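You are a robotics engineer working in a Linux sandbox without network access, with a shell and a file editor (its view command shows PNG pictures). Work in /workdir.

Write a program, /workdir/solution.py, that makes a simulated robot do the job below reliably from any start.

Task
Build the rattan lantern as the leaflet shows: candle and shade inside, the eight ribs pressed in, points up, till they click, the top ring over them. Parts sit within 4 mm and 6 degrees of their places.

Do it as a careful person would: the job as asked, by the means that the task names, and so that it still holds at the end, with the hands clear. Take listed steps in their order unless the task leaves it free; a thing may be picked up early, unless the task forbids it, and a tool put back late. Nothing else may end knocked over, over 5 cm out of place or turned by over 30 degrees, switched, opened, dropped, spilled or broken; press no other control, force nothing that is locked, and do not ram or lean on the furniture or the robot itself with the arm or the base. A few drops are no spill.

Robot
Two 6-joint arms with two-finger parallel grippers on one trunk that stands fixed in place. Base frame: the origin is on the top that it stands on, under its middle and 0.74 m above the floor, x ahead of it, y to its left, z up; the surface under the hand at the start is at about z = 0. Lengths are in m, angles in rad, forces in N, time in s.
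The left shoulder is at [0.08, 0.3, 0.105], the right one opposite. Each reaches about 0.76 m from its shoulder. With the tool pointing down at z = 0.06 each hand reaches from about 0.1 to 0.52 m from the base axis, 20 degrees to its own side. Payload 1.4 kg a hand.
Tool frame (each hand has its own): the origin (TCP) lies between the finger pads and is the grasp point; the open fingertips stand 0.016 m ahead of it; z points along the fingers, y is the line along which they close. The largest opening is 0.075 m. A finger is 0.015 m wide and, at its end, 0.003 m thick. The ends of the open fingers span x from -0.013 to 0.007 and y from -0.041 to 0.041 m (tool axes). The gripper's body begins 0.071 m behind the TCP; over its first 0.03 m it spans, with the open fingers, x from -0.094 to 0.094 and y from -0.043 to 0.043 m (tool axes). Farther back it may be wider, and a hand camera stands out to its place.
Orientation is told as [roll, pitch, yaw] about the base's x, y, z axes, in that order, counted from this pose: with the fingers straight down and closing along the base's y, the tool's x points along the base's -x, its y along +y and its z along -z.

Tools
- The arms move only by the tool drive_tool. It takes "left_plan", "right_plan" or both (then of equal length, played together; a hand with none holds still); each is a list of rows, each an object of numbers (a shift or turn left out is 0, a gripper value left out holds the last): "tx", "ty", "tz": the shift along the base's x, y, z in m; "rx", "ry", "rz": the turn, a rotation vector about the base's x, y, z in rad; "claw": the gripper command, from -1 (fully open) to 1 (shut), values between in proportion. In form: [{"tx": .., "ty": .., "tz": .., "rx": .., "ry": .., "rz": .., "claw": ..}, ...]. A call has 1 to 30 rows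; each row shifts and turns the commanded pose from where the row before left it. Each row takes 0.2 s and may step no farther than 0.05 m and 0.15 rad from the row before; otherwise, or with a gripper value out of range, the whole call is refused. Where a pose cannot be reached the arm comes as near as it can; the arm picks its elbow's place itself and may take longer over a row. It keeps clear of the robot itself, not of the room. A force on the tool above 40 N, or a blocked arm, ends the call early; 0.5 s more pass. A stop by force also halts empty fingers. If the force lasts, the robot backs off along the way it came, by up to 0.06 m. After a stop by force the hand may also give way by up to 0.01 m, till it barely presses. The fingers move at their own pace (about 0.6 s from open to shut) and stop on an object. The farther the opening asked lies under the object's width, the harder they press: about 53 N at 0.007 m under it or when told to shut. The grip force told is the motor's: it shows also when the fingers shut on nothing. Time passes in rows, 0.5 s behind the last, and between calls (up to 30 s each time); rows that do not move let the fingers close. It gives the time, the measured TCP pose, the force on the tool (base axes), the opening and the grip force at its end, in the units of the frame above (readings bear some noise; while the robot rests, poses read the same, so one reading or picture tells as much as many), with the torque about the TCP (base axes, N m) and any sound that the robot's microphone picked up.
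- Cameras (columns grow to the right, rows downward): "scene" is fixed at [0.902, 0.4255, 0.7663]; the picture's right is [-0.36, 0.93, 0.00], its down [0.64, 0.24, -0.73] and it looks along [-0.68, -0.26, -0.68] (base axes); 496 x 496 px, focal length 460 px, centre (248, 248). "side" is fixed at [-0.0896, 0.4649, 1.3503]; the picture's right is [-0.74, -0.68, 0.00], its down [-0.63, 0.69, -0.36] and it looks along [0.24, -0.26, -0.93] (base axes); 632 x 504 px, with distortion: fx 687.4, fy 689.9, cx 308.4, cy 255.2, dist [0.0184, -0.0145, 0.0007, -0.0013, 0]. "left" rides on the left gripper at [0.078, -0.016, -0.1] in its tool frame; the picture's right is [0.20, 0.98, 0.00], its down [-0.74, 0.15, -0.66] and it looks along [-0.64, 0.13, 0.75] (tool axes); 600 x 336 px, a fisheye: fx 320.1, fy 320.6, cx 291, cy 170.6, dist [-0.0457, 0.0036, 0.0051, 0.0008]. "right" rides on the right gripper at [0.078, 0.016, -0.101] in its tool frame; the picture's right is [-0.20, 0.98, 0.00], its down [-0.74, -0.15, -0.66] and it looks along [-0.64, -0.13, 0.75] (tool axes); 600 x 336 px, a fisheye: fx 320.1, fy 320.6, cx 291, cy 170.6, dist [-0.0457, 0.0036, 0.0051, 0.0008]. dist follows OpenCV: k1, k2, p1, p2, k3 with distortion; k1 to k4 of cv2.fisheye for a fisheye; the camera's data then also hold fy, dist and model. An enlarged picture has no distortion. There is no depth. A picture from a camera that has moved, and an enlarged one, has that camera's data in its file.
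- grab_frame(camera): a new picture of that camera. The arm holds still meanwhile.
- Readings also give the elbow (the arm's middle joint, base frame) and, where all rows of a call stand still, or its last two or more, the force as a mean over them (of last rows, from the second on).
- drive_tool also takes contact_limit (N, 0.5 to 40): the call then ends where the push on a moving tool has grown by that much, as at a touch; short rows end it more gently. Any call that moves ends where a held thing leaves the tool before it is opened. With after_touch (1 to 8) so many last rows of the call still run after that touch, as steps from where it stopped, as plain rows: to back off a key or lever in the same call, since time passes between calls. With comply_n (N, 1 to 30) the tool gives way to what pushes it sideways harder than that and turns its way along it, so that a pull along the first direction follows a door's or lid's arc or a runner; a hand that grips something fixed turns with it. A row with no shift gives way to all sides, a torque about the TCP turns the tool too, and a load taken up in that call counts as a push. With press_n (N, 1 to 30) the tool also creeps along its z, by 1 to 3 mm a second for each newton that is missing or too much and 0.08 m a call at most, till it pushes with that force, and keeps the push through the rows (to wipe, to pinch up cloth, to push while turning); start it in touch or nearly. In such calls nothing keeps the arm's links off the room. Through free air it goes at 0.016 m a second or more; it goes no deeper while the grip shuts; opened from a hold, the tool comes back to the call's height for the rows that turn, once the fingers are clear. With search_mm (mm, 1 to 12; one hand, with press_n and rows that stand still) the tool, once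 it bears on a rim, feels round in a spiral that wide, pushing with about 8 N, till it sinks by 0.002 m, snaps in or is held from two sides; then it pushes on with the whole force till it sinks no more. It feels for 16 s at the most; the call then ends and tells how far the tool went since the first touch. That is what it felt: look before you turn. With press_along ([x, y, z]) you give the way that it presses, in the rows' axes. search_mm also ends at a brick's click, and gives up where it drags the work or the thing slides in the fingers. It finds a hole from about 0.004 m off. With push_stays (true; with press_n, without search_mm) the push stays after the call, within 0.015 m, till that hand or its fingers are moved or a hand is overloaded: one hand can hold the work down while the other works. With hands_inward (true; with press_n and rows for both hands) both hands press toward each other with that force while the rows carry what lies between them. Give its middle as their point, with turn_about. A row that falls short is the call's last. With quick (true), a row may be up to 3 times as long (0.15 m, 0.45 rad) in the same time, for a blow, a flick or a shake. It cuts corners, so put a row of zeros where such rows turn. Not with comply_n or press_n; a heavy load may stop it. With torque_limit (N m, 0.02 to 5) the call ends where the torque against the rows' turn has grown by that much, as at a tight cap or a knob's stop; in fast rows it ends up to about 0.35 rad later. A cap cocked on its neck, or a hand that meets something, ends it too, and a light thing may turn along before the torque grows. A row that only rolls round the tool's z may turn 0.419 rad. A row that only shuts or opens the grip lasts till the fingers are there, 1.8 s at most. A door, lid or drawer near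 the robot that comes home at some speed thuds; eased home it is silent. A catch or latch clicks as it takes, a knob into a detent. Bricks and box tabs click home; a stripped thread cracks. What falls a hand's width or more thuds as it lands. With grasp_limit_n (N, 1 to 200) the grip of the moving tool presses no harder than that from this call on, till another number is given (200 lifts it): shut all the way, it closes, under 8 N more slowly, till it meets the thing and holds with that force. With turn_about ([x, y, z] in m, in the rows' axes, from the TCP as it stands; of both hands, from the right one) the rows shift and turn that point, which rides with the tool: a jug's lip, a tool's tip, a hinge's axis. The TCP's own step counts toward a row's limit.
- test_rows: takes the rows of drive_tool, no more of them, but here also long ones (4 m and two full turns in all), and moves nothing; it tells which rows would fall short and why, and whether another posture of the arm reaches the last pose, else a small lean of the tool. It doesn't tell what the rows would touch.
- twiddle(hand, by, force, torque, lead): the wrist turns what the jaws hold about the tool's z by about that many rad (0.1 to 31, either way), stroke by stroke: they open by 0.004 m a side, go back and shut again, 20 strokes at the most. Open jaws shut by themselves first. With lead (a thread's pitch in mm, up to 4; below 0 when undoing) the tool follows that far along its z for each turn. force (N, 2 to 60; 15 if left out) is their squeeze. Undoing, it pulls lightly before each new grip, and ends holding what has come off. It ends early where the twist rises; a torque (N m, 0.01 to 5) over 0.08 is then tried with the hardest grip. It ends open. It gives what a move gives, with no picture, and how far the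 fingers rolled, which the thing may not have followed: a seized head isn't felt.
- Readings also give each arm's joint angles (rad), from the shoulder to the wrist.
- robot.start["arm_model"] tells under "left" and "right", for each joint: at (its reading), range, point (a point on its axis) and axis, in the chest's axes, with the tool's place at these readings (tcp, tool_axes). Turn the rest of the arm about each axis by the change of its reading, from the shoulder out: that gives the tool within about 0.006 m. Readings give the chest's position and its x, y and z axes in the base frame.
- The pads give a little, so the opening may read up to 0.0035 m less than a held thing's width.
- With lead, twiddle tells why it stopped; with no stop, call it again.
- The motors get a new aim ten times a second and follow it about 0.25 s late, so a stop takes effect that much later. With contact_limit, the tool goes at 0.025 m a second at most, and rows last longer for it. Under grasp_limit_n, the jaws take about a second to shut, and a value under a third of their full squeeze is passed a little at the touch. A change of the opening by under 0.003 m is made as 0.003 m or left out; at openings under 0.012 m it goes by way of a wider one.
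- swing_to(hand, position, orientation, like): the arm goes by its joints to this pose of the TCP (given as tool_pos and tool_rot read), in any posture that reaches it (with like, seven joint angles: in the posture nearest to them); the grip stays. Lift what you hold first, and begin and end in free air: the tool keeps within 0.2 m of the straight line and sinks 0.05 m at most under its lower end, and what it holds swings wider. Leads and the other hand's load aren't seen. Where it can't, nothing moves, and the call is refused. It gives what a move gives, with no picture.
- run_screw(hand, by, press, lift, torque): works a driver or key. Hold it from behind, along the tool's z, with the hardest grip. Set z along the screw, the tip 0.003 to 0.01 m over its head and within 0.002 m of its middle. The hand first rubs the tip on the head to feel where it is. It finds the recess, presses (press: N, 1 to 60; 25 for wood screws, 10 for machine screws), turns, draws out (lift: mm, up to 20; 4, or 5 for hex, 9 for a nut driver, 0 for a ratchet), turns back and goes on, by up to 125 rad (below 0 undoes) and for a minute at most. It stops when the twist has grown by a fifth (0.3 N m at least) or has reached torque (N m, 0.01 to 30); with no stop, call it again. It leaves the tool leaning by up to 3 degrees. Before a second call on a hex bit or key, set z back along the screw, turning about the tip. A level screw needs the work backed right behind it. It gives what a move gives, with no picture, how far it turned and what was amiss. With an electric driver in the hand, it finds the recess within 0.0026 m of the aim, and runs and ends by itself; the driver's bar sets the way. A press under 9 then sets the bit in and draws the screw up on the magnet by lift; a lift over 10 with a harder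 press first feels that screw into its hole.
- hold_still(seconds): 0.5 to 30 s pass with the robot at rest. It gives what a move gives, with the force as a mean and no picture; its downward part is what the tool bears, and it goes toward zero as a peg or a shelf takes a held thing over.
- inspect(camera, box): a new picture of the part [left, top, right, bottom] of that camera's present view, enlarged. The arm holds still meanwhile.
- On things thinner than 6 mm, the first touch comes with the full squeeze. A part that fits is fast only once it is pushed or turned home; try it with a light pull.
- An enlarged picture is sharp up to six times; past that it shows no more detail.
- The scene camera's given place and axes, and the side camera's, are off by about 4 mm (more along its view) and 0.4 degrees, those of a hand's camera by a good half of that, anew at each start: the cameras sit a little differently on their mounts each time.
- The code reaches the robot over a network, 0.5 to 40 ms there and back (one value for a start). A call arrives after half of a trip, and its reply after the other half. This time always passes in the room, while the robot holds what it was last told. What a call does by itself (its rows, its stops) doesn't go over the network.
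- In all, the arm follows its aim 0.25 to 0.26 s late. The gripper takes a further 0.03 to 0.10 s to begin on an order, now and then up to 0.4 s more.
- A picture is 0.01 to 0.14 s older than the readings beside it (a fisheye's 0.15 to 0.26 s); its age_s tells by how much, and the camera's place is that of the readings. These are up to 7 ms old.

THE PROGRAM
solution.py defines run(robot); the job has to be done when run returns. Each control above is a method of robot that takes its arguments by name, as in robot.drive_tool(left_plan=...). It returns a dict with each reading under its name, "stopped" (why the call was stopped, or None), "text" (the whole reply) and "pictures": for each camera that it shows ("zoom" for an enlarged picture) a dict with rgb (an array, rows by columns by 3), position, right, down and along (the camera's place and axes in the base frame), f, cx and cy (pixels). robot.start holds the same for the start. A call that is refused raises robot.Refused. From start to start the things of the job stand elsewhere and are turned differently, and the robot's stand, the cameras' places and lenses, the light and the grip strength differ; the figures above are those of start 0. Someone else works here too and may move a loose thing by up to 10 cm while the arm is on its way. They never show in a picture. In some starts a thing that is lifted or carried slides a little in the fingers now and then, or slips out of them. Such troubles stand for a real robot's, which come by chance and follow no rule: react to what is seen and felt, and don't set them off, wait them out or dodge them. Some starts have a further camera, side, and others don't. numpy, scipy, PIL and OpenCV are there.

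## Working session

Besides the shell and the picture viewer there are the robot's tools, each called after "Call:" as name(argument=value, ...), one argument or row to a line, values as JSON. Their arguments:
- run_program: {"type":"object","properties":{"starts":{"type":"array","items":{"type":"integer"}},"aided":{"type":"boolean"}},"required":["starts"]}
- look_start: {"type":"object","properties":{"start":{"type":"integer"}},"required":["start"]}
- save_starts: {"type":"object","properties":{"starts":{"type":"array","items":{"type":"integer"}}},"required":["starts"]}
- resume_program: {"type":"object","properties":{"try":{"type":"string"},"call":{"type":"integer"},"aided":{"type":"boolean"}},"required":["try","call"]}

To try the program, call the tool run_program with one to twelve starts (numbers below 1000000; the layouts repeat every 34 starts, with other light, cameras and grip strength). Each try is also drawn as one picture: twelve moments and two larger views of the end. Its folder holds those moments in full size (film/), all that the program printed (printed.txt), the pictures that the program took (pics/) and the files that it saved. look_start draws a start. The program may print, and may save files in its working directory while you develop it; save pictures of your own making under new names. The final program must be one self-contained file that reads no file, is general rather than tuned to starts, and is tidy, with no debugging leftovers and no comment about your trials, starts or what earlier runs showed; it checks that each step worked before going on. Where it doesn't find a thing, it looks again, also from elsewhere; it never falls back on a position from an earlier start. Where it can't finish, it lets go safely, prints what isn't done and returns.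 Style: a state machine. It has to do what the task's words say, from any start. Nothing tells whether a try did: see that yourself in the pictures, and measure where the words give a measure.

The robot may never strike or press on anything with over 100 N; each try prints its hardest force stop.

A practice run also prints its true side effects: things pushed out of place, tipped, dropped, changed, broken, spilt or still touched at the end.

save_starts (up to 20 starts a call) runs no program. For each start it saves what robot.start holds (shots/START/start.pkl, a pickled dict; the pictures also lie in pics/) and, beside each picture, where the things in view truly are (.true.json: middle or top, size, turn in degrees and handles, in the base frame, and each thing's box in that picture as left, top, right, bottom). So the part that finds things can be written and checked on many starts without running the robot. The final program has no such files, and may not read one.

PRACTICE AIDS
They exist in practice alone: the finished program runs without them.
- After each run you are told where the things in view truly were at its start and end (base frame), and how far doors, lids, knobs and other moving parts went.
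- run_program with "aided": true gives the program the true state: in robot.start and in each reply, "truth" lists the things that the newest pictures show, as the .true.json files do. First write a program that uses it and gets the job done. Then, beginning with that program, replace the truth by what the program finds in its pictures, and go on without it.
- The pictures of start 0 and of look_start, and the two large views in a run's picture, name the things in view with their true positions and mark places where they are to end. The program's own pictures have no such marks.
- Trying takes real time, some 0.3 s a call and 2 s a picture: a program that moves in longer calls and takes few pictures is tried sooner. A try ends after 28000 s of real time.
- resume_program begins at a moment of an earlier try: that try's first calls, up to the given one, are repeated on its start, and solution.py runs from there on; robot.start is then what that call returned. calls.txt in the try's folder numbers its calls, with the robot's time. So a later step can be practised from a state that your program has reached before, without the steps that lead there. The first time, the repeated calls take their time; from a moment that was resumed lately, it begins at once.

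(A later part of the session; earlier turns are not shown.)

```bash
cd /workdir && sed -n 330,402p src/g_job.py; cat src/e_plan.py
```

```text
            if fit is None:
                raise Trouble(f"the {part.kind.name} is not seen in its place")
            part.pose, part.doubt = fit.pose, fit.doubt
            off = part.middle - plan.seat.middle
            if norm(off) > 0.0035 or off[2] > METHODS[part.kind].proud or part.pose.tilt > rad(4):
                text = f"check: the {part.kind.name} is {norm(off) * 1000:.0f} mm off"
                return self.setback(text, self.choose)
        world.loose = [other for other in world.loose if other is not part]
        world.built.append(plan.seat if part.kind is RIB else part)
        world.open_seats.remove(plan.seat)
        self.setbacks, self.clicks, self.focus = 0, self.rig.clicks, plan.seat.pose.p * [1, 1, 0]
        return self.choose

    def reopen(self):
        """Take a rib that may be out of its click for loose, so that it is pressed again."""
        seat, world = self.doubtful_rib(), self.world
        self.reopened.append(seat)
        self.setbacks = 0
        world.built.remove(seat)
        world.open_seats.insert(0, seat)
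        world.loose.append(Part(RIB, seat.pose, spread_of(0.001, 0.001, 0.02)))
        return self.setback("A rib's click is missing.", self.choose)

    def lay_aside(self):
        self.put_down()
        return self.setback(f"The {self.plan.part.kind.name} is laid down, to be taken anew.", self.choose)

    def recover(self):
        """With a part in hand try again or lay it aside; without, clear the view and look round."""
        if self.plan is not None and self.has_clicked():
            return self.check if self.held is None else self.release
        if self.is_holding():
            self.back_out([self.plan.seat, None] if self.setbacks % 3 else [None])
            return self.carry
        if self.plan is not None:
            self.focus = self.plan.arm.hand.p * [1, 1, 0]
            self.hold(None)
            self.plan.arm.grip(max(self.plan.arm.width, METHODS[self.plan.part.kind].opening))
        for arm in self.rig.arms.values():
            arm.rise()
        if not self.sight.calibrated:
            return self.begin
        for arm in self.rig.arms.values():
            self.sight.park(arm)
        return self.survey

    def finish(self):
        for arm in self.rig.arms.values():
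            self.sight.park(arm)
        print(f"All parts are in their places; {self.rig.clicks} of {len(HOLES)} ribs were heard to click.")

    def give_up(self):
        """Put down what is held, take the hands away and tell what is left to do."""
        if self.is_holding() and not self.has_clicked():
            with suppress(*self.mishaps):
                self.back_out([None])
                self.travel(self.hand_for(self.plan.stops[0]))
                self.put_down()
        if self.held is not None:
            with suppress(*self.mishaps):
                self.plan.arm.touch_down()
                self.let_go(spread_of())
        for arm in self.rig.arms.values():
            with suppress(*self.mishaps):
                arm.rise()
                self.sight.park(arm)
        left = [seat.kind.name for seat in self.world.open_seats] if self.world else ["all of it"]
        print("Not done:", ", ".join(left) or "drawing the hands back")


def run(robot):
    job = Job(robot)
    job.run(job.begin)
# ---------------------------------------------------------------- what is where, and how to move it

@dataclass(eq=False)
class Part:
    kind: Kind
    pose: Pose
    doubt: np.ndarray = None

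    def solid(self, margin=0.0):
        return self.kind.solid(self.pose, margin)

    @property
    def middle(self):
        return self.kind.middle(self.pose)


def those(kind, parts):
    return [part for part in parts if part.kind is kind]


@dataclass
class Method:
    """How a kind is handled.

    grips are hand poses in the part's frame; each may be spun round the part's axis. Their costs
    count for seating the part, and are infinite for those that only serve to move it elsewhere.
    The part rests at the height seat over the base's underside and meets its guide at mouth over
    that. It comes there by the stops (outward, upward), lined up at the last to within slack, and
    is lowered by the stages, which are heights over its seat. It may end so proud of it.
    """
    grips: Pose
    costs: np.ndarray
    spins: int
    width: float
    opening: float
    seat: float
    mouth: float
    stops: tuple
    slack: float
    stages: tuple = (0.009, -0.003)
    proud: float = 0.0025


def grips_round(lean, short, height):
    """Grips across a round body, leaning from its axis, with the TCP so far short of the axis."""
    return Pose(np.outer(height, UP) - np.outer(short * np.sign(lean), AHEAD), tool_axes(0, rad(lean)))


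def candle_method():
    lean, short, height = np.array(
        [(a, 0, 0.036) for a in range(-60, 76, 15)]
        + [(a, 0.008, h) for a in (-65, -90, -115, 65, 90, 115) for h in (0.014, 0.029, 0.044)]).T
    return Method(grips_round(lean, short, height), np.where(short, np.inf, 0.5 * (rad(lean) - 0.3) ** 2),
                  spins=36, width=2 * CANDLE_RADIUS, opening=0.066, seat=BASE_HEIGHT, mouth=0.0075,
                  stops=((0, 0.03), (0, 0.012)), slack=0.001)


def shade_method():
    lean, side, over = grid(rad(np.array([0, 10, 20, 30, 40, 50, 60, 68])), [-1, 1], [0, np.pi])
    height = SHADE_HEIGHT / 2 - np.where(lean < 1, 0.008, 0.003)
    grips = Pose(np.outer(side, SHADE_RIM * LEFT) + np.outer(height, UP), tool_axes(0, lean))
    return Method(Pose(SHADE_HEIGHT / 2 * UP, about(AHEAD, over)) @ grips,
                  np.where(over, np.inf, 3 * (lean - 0.45) ** 2),
                  spins=24, width=2 * SHADE_WIRE + 0.001, opening=0.042, seat=BASE_HEIGHT, mouth=0.0075,
                  stops=((0, FLAME_TOP + 0.018), (0, 0.025), (0, 0.013)), slack=0.0015)


def rib_method():
    """A rib that lies can only be taken with the fingers' very ends."""
    neck = RIB_LENGTH - 0.013
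    lean, short, height = np.array(
        [(a, 0.003, neck) for a in range(10, 70, 7)] + [(a, 0.011, neck) for a in (55, 65, 80)]
        + [(side * a, 0.011, h) for side in (-1, 1) for a in range(50, 131, 20)
           for h in (0.018, 0.045, 0.072, 0.099, 0.126)]).T
    return Method(grips_round(lean, short, height),
                  np.where(height == neck, (rad(lean) - 0.7) ** 2 + 100 * short, np.inf),
                  spins=36, width=0.012, opening=0.032, seat=BASE_HEIGHT - HOLE_DEPTH, mouth=HOLE_DEPTH,
                  stops=((0.022, HOLE_DEPTH + 0.025), (0, HOLE_DEPTH + 0.004)), slack=0.001,
                  stages=(HOLE_DEPTH + 0.0015, 0.005), proud=0.001)


def ring_method():
    lean, side, spin = grid(rad(np.arange(10, 51, 10)), [-1, 1], rad(np.array([0, 15, 30])))
    tips = 0.016 * np.cos(lean) + 0.007 * np.sin(lean)
    places = np.outer(side, (RING_RADIUS + RING_BORE) / 2 * LEFT) + np.outer(tips + 0.002, UP)
    stand_out = RIB_LENGTH - HOLE_DEPTH - SHADE_HEIGHT
    return Method(Pose(np.zeros(3), about(UP, spin)) @ Pose(places, tool_axes(0, lean)),
                  2 * (lean - 0.35) ** 2,
                  spins=8, width=RING_RADIUS - RING_BORE, opening=0.058, seat=BASE_HEIGHT + SHADE_HEIGHT,
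                  mouth=stand_out, stops=((0, stand_out + 0.02), (0, stand_out + 0.005)), slack=0.0012,
                  stages=(0.031, 0.025, 0.019, 0.013, 0.007, 0.0005))


METHODS = {CANDLE: candle_method(), SHADE: shade_method(), RIB: rib_method(), RING: ring_method()}
TABLE = Block(Pose(np.zeros(3)), [-1, -2, -1], [2, 2, BOARD])
BACKDROP = 0.165
UNSEEN = Block(Pose(np.zeros(3)), [0.13, -2, -1], [2, 2, 0.165])


class World:
    """The base, the parts that are built in, those that lie about, and what stands round them.

    tried lists the hand poses with which a part was to be taken; a second try had better differ.
    """

    def __init__(self, base):
        self.base, self.built, self.loose, self.racks, self.tried = base, [], [], [], []
        self.open_seats = [Part(kind, base @ Pose(place + method.seat * UP))
                           for kind, method in METHODS.items()
                           for place in (HOLES if kind is RIB else np.zeros((1, 3)))]
        self.board = base.p + lattice(np.linspace(-0.1, 0.14, 12), np.linspace(-0.38, 0.38, 30), [0])

    def backdrop(self, shift=0.0, span=(-0.45, 0.45)):
        """The space behind the board, where the leaflet stands."""
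        front = Pose(self.base.p + BACKDROP * AHEAD + shift, about(LEFT, 0.45))
        return Block(front, [0, span[0], 0], [0.4, span[1], 0.28])

    def backdrop_round(self, part):
        """That space less room for the fingers at a part that has rolled into it. The leaflet may
        stand right behind the part or, if that has gone far, beside it."""
        x, y, _ = (part.kind.rims(part.pose) - self.base.p).T
        leeway = max(0, x.max() + 0.018 - BACKDROP)
        inner = self.backdrop(span=(y.max(), 0.45) if y.mean() < 0 else (-0.45, y.min()))
        return [self.backdrop(leeway * AHEAD)] + [inner] * int(leeway > 0.06)

    def screens(self, but=None, margin=0.0):
        """The solids that can hide something."""
        parts = [Part(BASE, self.base)] + self.built + self.loose
        return [part.solid(margin) for part in parts if part is not but] + self.racks

    def obstacles(self, but=None, behind=None):
        """All that the arms keep clear of; that includes the space behind the board and beside it."""
        flames = [Drum(part.pose, 0.006, 0, FLAME_TOP)
                  for part in those(CANDLE, self.built + self.loose) if part is not but]
        collar = Drum(self.base, COLLAR_OUTER, 0, BASE_HEIGHT + 0.008)
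        sides = [Block(Pose(self.base.p), [0.03, y, -1], [1, y + 0.6, 0.14]) for y in (-1.06, 0.46)]
        return self.screens(but) + flames + sides + MAST + [collar] + (behind or [self.backdrop()])

    def twins(self, kind, but=None):
        return [part.solid(0.002) for part in those(kind, self.built + self.loose) if part is not but]

    def missing(self, kind):
        return len(those(kind, self.open_seats)) - len(those(kind, self.loose))

    def racks_under(self, parts):
        """Ribs that stand on the board stand in a rack, which runs on to the next of them."""
        feet = np.array([rib.pose.p * [1, 1, 0] for rib in those(RIB, parts)
                         if rib.pose.tilt < 0.3 and norm(rib.pose.p - self.base.p) > BASE_RADIUS])
        rows = [sorted(feet - foot, key=norm)[:2][-1] for foot in feet]
        return [Block(Pose(foot, about(UP, bearing(row))), [-0.03, -0.016, 0], [0.03, 0.016, 0.035])
                for foot, row in zip(feet, rows)]

    def note_racks(self):
        self.racks += [new for new in self.racks_under(self.loose)
                       if all(norm(rack.pose.p - new.pose.p) > 0.02 for rack in self.racks)]

    def shape(self, pose, eye):
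        """The outline of the lantern as far as it is built, for a base at this pose."""
        edges = base_shape(pose, eye)
        for rib in those(RIB, self.built):
            edges += rib_waist(pose @ self.base.inverse @ rib.pose, eye)
        return edges

    def stops(self, seat):
        """The shifts from a seat to the stops on the way to it."""
        out = unit((seat.pose.p - self.base.p) * [1, 1, 0])
        return [outward * out + upward * UP for outward, upward in METHODS[seat.kind].stops]

    def wish_for(self, seat, unlike=()):
        """The view that is needed to line a part up with its seat, with the base for reference."""
        kind, low = seat.kind, METHODS[seat.kind].mouth + 0.002
        points = kind.rims(seat.pose, (low, low + (0.045 if kind is RIB else kind.height)))
        base = self.base.at(1.15 * HOLES + (BASE_HEIGHT + 0.001) * UP)
        return Wish(points, 0.25 + kind.radius, 45, unlike, base, self.twins(kind))

    def free_places(self, part, arm):
        """Poses near this arm in which the part could rest on the board, clear of everything else."""
        kind, random = part.kind, arm.rig.random
        places = self.base.p + random.uniform([-0.08, -0.3, 0], [0.1, 0.34, 0], (8000, 3))
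        places = places[np.argsort(norm(places - arm.foot, axis=1) > 0.52, kind="stable")[:4000]]
        count = len(places)
        lying = random.random(count) < max(0.9 * (part.pose.tilt > 1), {RIB: 1, CANDLE: 0.3}.get(kind, 0))
        axes = about(heading(random.uniform(-np.pi, np.pi, count)), lying * np.pi / 2)
        middles = places + np.outer(np.where(lying, kind.radius, kind.height / 2), UP)
        poses = Pose(middles, axes) @ Pose(-kind.height / 2 * UP)
        balls = kind.balls(Pose(np.zeros(3)))
        gaps = nearest(self.obstacles(part), poses.at(balls[:, :3])) - balls[:, 3]
        return [poses[k] for k in np.flatnonzero(gaps.min(-1) > 0.025)[:60]]


@dataclass
class Plan:
    """Take the part with this grip, lift it so far, and bring it to the goal by these shifts."""
    cost: float
    arm: Arm
    part: Part
    grip: Pose
    lift: float
    goal: Pose = None
    stops: list = None
    seat: Part = None


APPROACH, NEAR = Pose([0, 0, -0.075]), Pose([0, 0, -0.03])
LIFTS = (0.12, 0.08, 0.05)
ASIDE = [0.05 * UP]


def spun(part, pose, grips):
    """Each grip spun round the part's axis; for a pose that lies, counted from straight above."""
    count = METHODS[part.kind].spins
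    angles = bearing(pose.R[2]) * (pose.tilt > 1) + np.arange(count) * 2 * np.pi / count
    return Pose(np.zeros(3), about(UP, angles)) @ grips[:, None]


def lifted(pose, hands, height):
    """A standing part is drawn out along its axis."""
    return hands.shifted(height * (pose.z if pose.tilt < 0.35 else UP))


def strain(arm, passes, solids, width, floor):
    """How awkward it is for the arm to go through these arrays of hand poses; inf where it can't.

    The fingertips may graze the floor; the rest of the arm keeps well over it.
    """
    angles, room = zip(*map(arm.linkage.inverse, passes))
    room = np.min(room, axis=0)
    q, able = angles[0], room > 0.1
    cost = 0.08 / np.maximum(room, 0.1) + 0.6 * (q[..., 4] - np.pi / 2) ** 2 + 0.1 * q[..., 5] ** 2
    gap = np.full(cost.shape, 0.02)
    for hands in passes:
        if able.any():
            centres, radii = arm.balls(hands[able], width)
            height = centres[..., 2] - radii - floor
            fingers = np.s_[..., len(LINK_RADII):len(LINK_RADII) + 2 * len(FINGER)]
            height[fingers] += 0.0155
            cost[able] += 0.8 * (height[fingers].min(-1) < 0.014)
            gaps = arm.clearance(hands[able], solids, width) * (height.min(-1) > 0.012)
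            gap[able] = np.minimum(gap[able], gaps)
            able &= gap > 0.001
    return np.where(able, cost + 3 * (1 - gap / 0.02) ** 2, np.inf)


def pickings(world, arm, part, grips):
    """For each grip, the cost, the spun grip and the lift of the best way to take the part."""
    method, grips = METHODS[part.kind], spun(part, part.pose, grips)
    hands = part.pose @ grips
    floor = min(BOARD, part.kind.rims(part.pose)[:, 2].min())
    solids = world.obstacles(part, world.backdrop_round(part))
    reached = [arm.linkage.inverse(lifted(part.pose, hands, height))[1] > 0.15 for height in LIFTS]
    lift = np.select(reached, LIFTS, LIFTS[-1])
    passes = [hands, hands @ APPROACH, lifted(part.pose, hands, lift[..., None])]
    cost = strain(arm, passes, solids, method.opening, floor) + 4 * (LIFTS[0] - lift)
    for old in world.tried:
        cost += 2 * np.exp(-(norm(hands.p - old.p, axis=-1) / 0.02) ** 2
                           - (norm(hands.R - old.R, axis=(-2, -1)) / 0.5) ** 2)
    best = np.arange(len(cost)), cost.argmin(1)
    return cost[best], grips[best], lift[best]


def placings(world, arm, part, grips, goal, stops):
    """For each grip, the cost and the hand pose of the best way to put the part down at the goal."""
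    method = METHODS[part.kind]
    hands = goal @ spun(part, goal, grips)
    passes = [hands, hands.shifted(stops[0]), hands.shifted(0.035 * UP)]
    cost = strain(arm, passes, world.obstacles(part), method.width + 0.012, BOARD)
    if part.kind is RIB and goal.tilt < 1:
        able = np.isfinite(cost)
        cost[able] += 1.5 * sum(~arm.can_press(hands[able], force) for force in (17, 23))
    best = np.arange(len(cost)), cost.argmin(1)
    return cost[best], hands[best]


def enters(part, seat):
    """Whether a part stands in the guide of this seat."""
    off = part.pose.p - seat.pose.p
    return norm(off[:2]) < 0.008 and off[2] < METHODS[part.kind].mouth and part.pose.tilt < 0.2


def blindness(world, arm, seat, hand, grips):
    """For each grip, a cost if neither the other arm's camera nor the arm's own could watch the seat."""
    wish, worker, watcher = world.wish_for(seat), arm.solid(hand), arm.other
    hands, missed = watcher.vantages(wish, world.screens() + [worker])
    free = watcher.clearance(hands[:360], world.obstacles() + [TABLE, worker], 0) > 0.035
    hidden = np.r_[missed[:360][free], [1] * 3][:3].mean()
    foot = (grips @ arm.chain.mount).inverse.p
    lens = arm.rig.lenses[arm.side]
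    sheltered = hidden_by(world.screens(), wish.needed, (hand @ arm.chain.mount).p).mean()
    return 5 * hidden * np.where(lens.inside(lens.project(foot), 10), 0.3 + 0.7 * sheltered, 1)


def cheapest(plans):
    return min((plan for plan in plans if np.isfinite(plan.cost)), key=lambda plan: plan.cost, default=None)


class Planner:
    """Plans for one seat. The more chance, the more its plans differ from time to time."""

    def __init__(self, world, rig, parts, seat, chance):
        self.world, self.rig, self.parts, self.seat, self.chance = world, rig, parts, seat, chance
        method = METHODS[seat.kind]
        fit = np.isfinite(method.costs)
        self.grips, self.stops, self.seatings = method.grips[fit], world.stops(seat), {}
        for arm in rig.arms.values():
            cost, hands = placings(world, arm, parts[0], self.grips, seat.pose, self.stops)
            if np.isfinite(cost).any():
                if seat.kind is RIB:
                    cost = cost + blindness(world, arm, seat, hands[cost.argmin()], self.grips)
                self.seatings[arm] = cost + method.costs[fit], hands

    def join(self, arm, part, taking, putting, *target):
        (first, grips, lifts), (second, hands) = taking, putting
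        cost = first + second + self.chance * self.rig.random.random(len(first))
        k = cost.argmin()
        return Plan(cost[k], arm, part, grips[k], lifts[k], hands[k] @ grips[k].inverse, *target)

    def direct(self, parts):
        """The best way to bring one of these parts straight to the seat, or None."""
        return cheapest(self.join(arm, part, pickings(self.world, arm, part, self.grips), putting,
                                  self.stops, self.seat)
                        for arm, putting in self.seatings.items() for part in parts)

    def indirect(self):
        """The best way to lay a part down elsewhere so that it can be seated from there, or None."""
        plans = []
        for part, arm in product(self.parts[:2], self.rig.arms.values()):
            cost, grips, lifts = pickings(self.world, arm, part, METHODS[part.kind].grips)
            best = np.argsort(cost)[:min(np.isfinite(cost).sum(), 8)]
            for place in self.world.free_places(part, arm) if len(best) else []:
                putting = placings(self.world, arm, part, grips[best], place, ASIDE)
                plans.append(self.join(arm, part, (cost[best], grips[best], lifts[best]), putting, ASIDE))
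                if np.isfinite(plans[-1].cost):
                    plans[-1].cost += self.prospect(part, place)
        return cheapest(plans)

    def prospect(self, part, place):
        """The cost of seating the part if it lay at this place."""
        pose, part.pose = part.pose, place
        plan = self.direct([part])
        part.pose = pose
        return 20 if plan is None else plan.cost


def rank_seats(world, rig):
    """Put those of the ribs' seats first that would be much harder to fill with the others filled."""
    seats, ribs = those(RIB, world.open_seats), those(RIB, world.loose)
    grips = METHODS[RIB].grips[np.isfinite(METHODS[RIB].costs)]
    supply = {arm: np.mean([min(pickings(world, arm, rib, grips)[0].min(), 5) for rib in ribs])
              for arm in rig.arms.values()}

    def effort(seat, filled):
        later = copy(world)
        later.built = world.built + [other for other in filled if other is not seat]
        seatings = Planner(later, rig, ribs, seat, 0).seatings
        return min([cost.min() + supply[arm] for arm, (cost, _) in seatings.items()] + [20])

    foot = min(supply, key=supply.get).foot
    world.open_seats[:len(seats)] = sorted(
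        seats, key=lambda seat: effort(seat, []) - effort(seat, seats) - 3 * norm(seat.pose.p - foot))


def replan(world, arm, part, grip, seat):
    """A way to put down a part that is held with this grip: at the seat, or with None anywhere free."""
    stops, plans = world.stops(seat) if seat else ASIDE, []
    for place in [seat.pose] if seat else world.free_places(part, arm):
        cost, hands = placings(world, arm, part, grip[None], place, stops)
        goal = hands[0] @ grip.inverse
        plans.append(Plan(cost[0] + 2 * place.tilt, arm, part, grip, 0, goal, stops, seat))
    return cheapest(plans)
```

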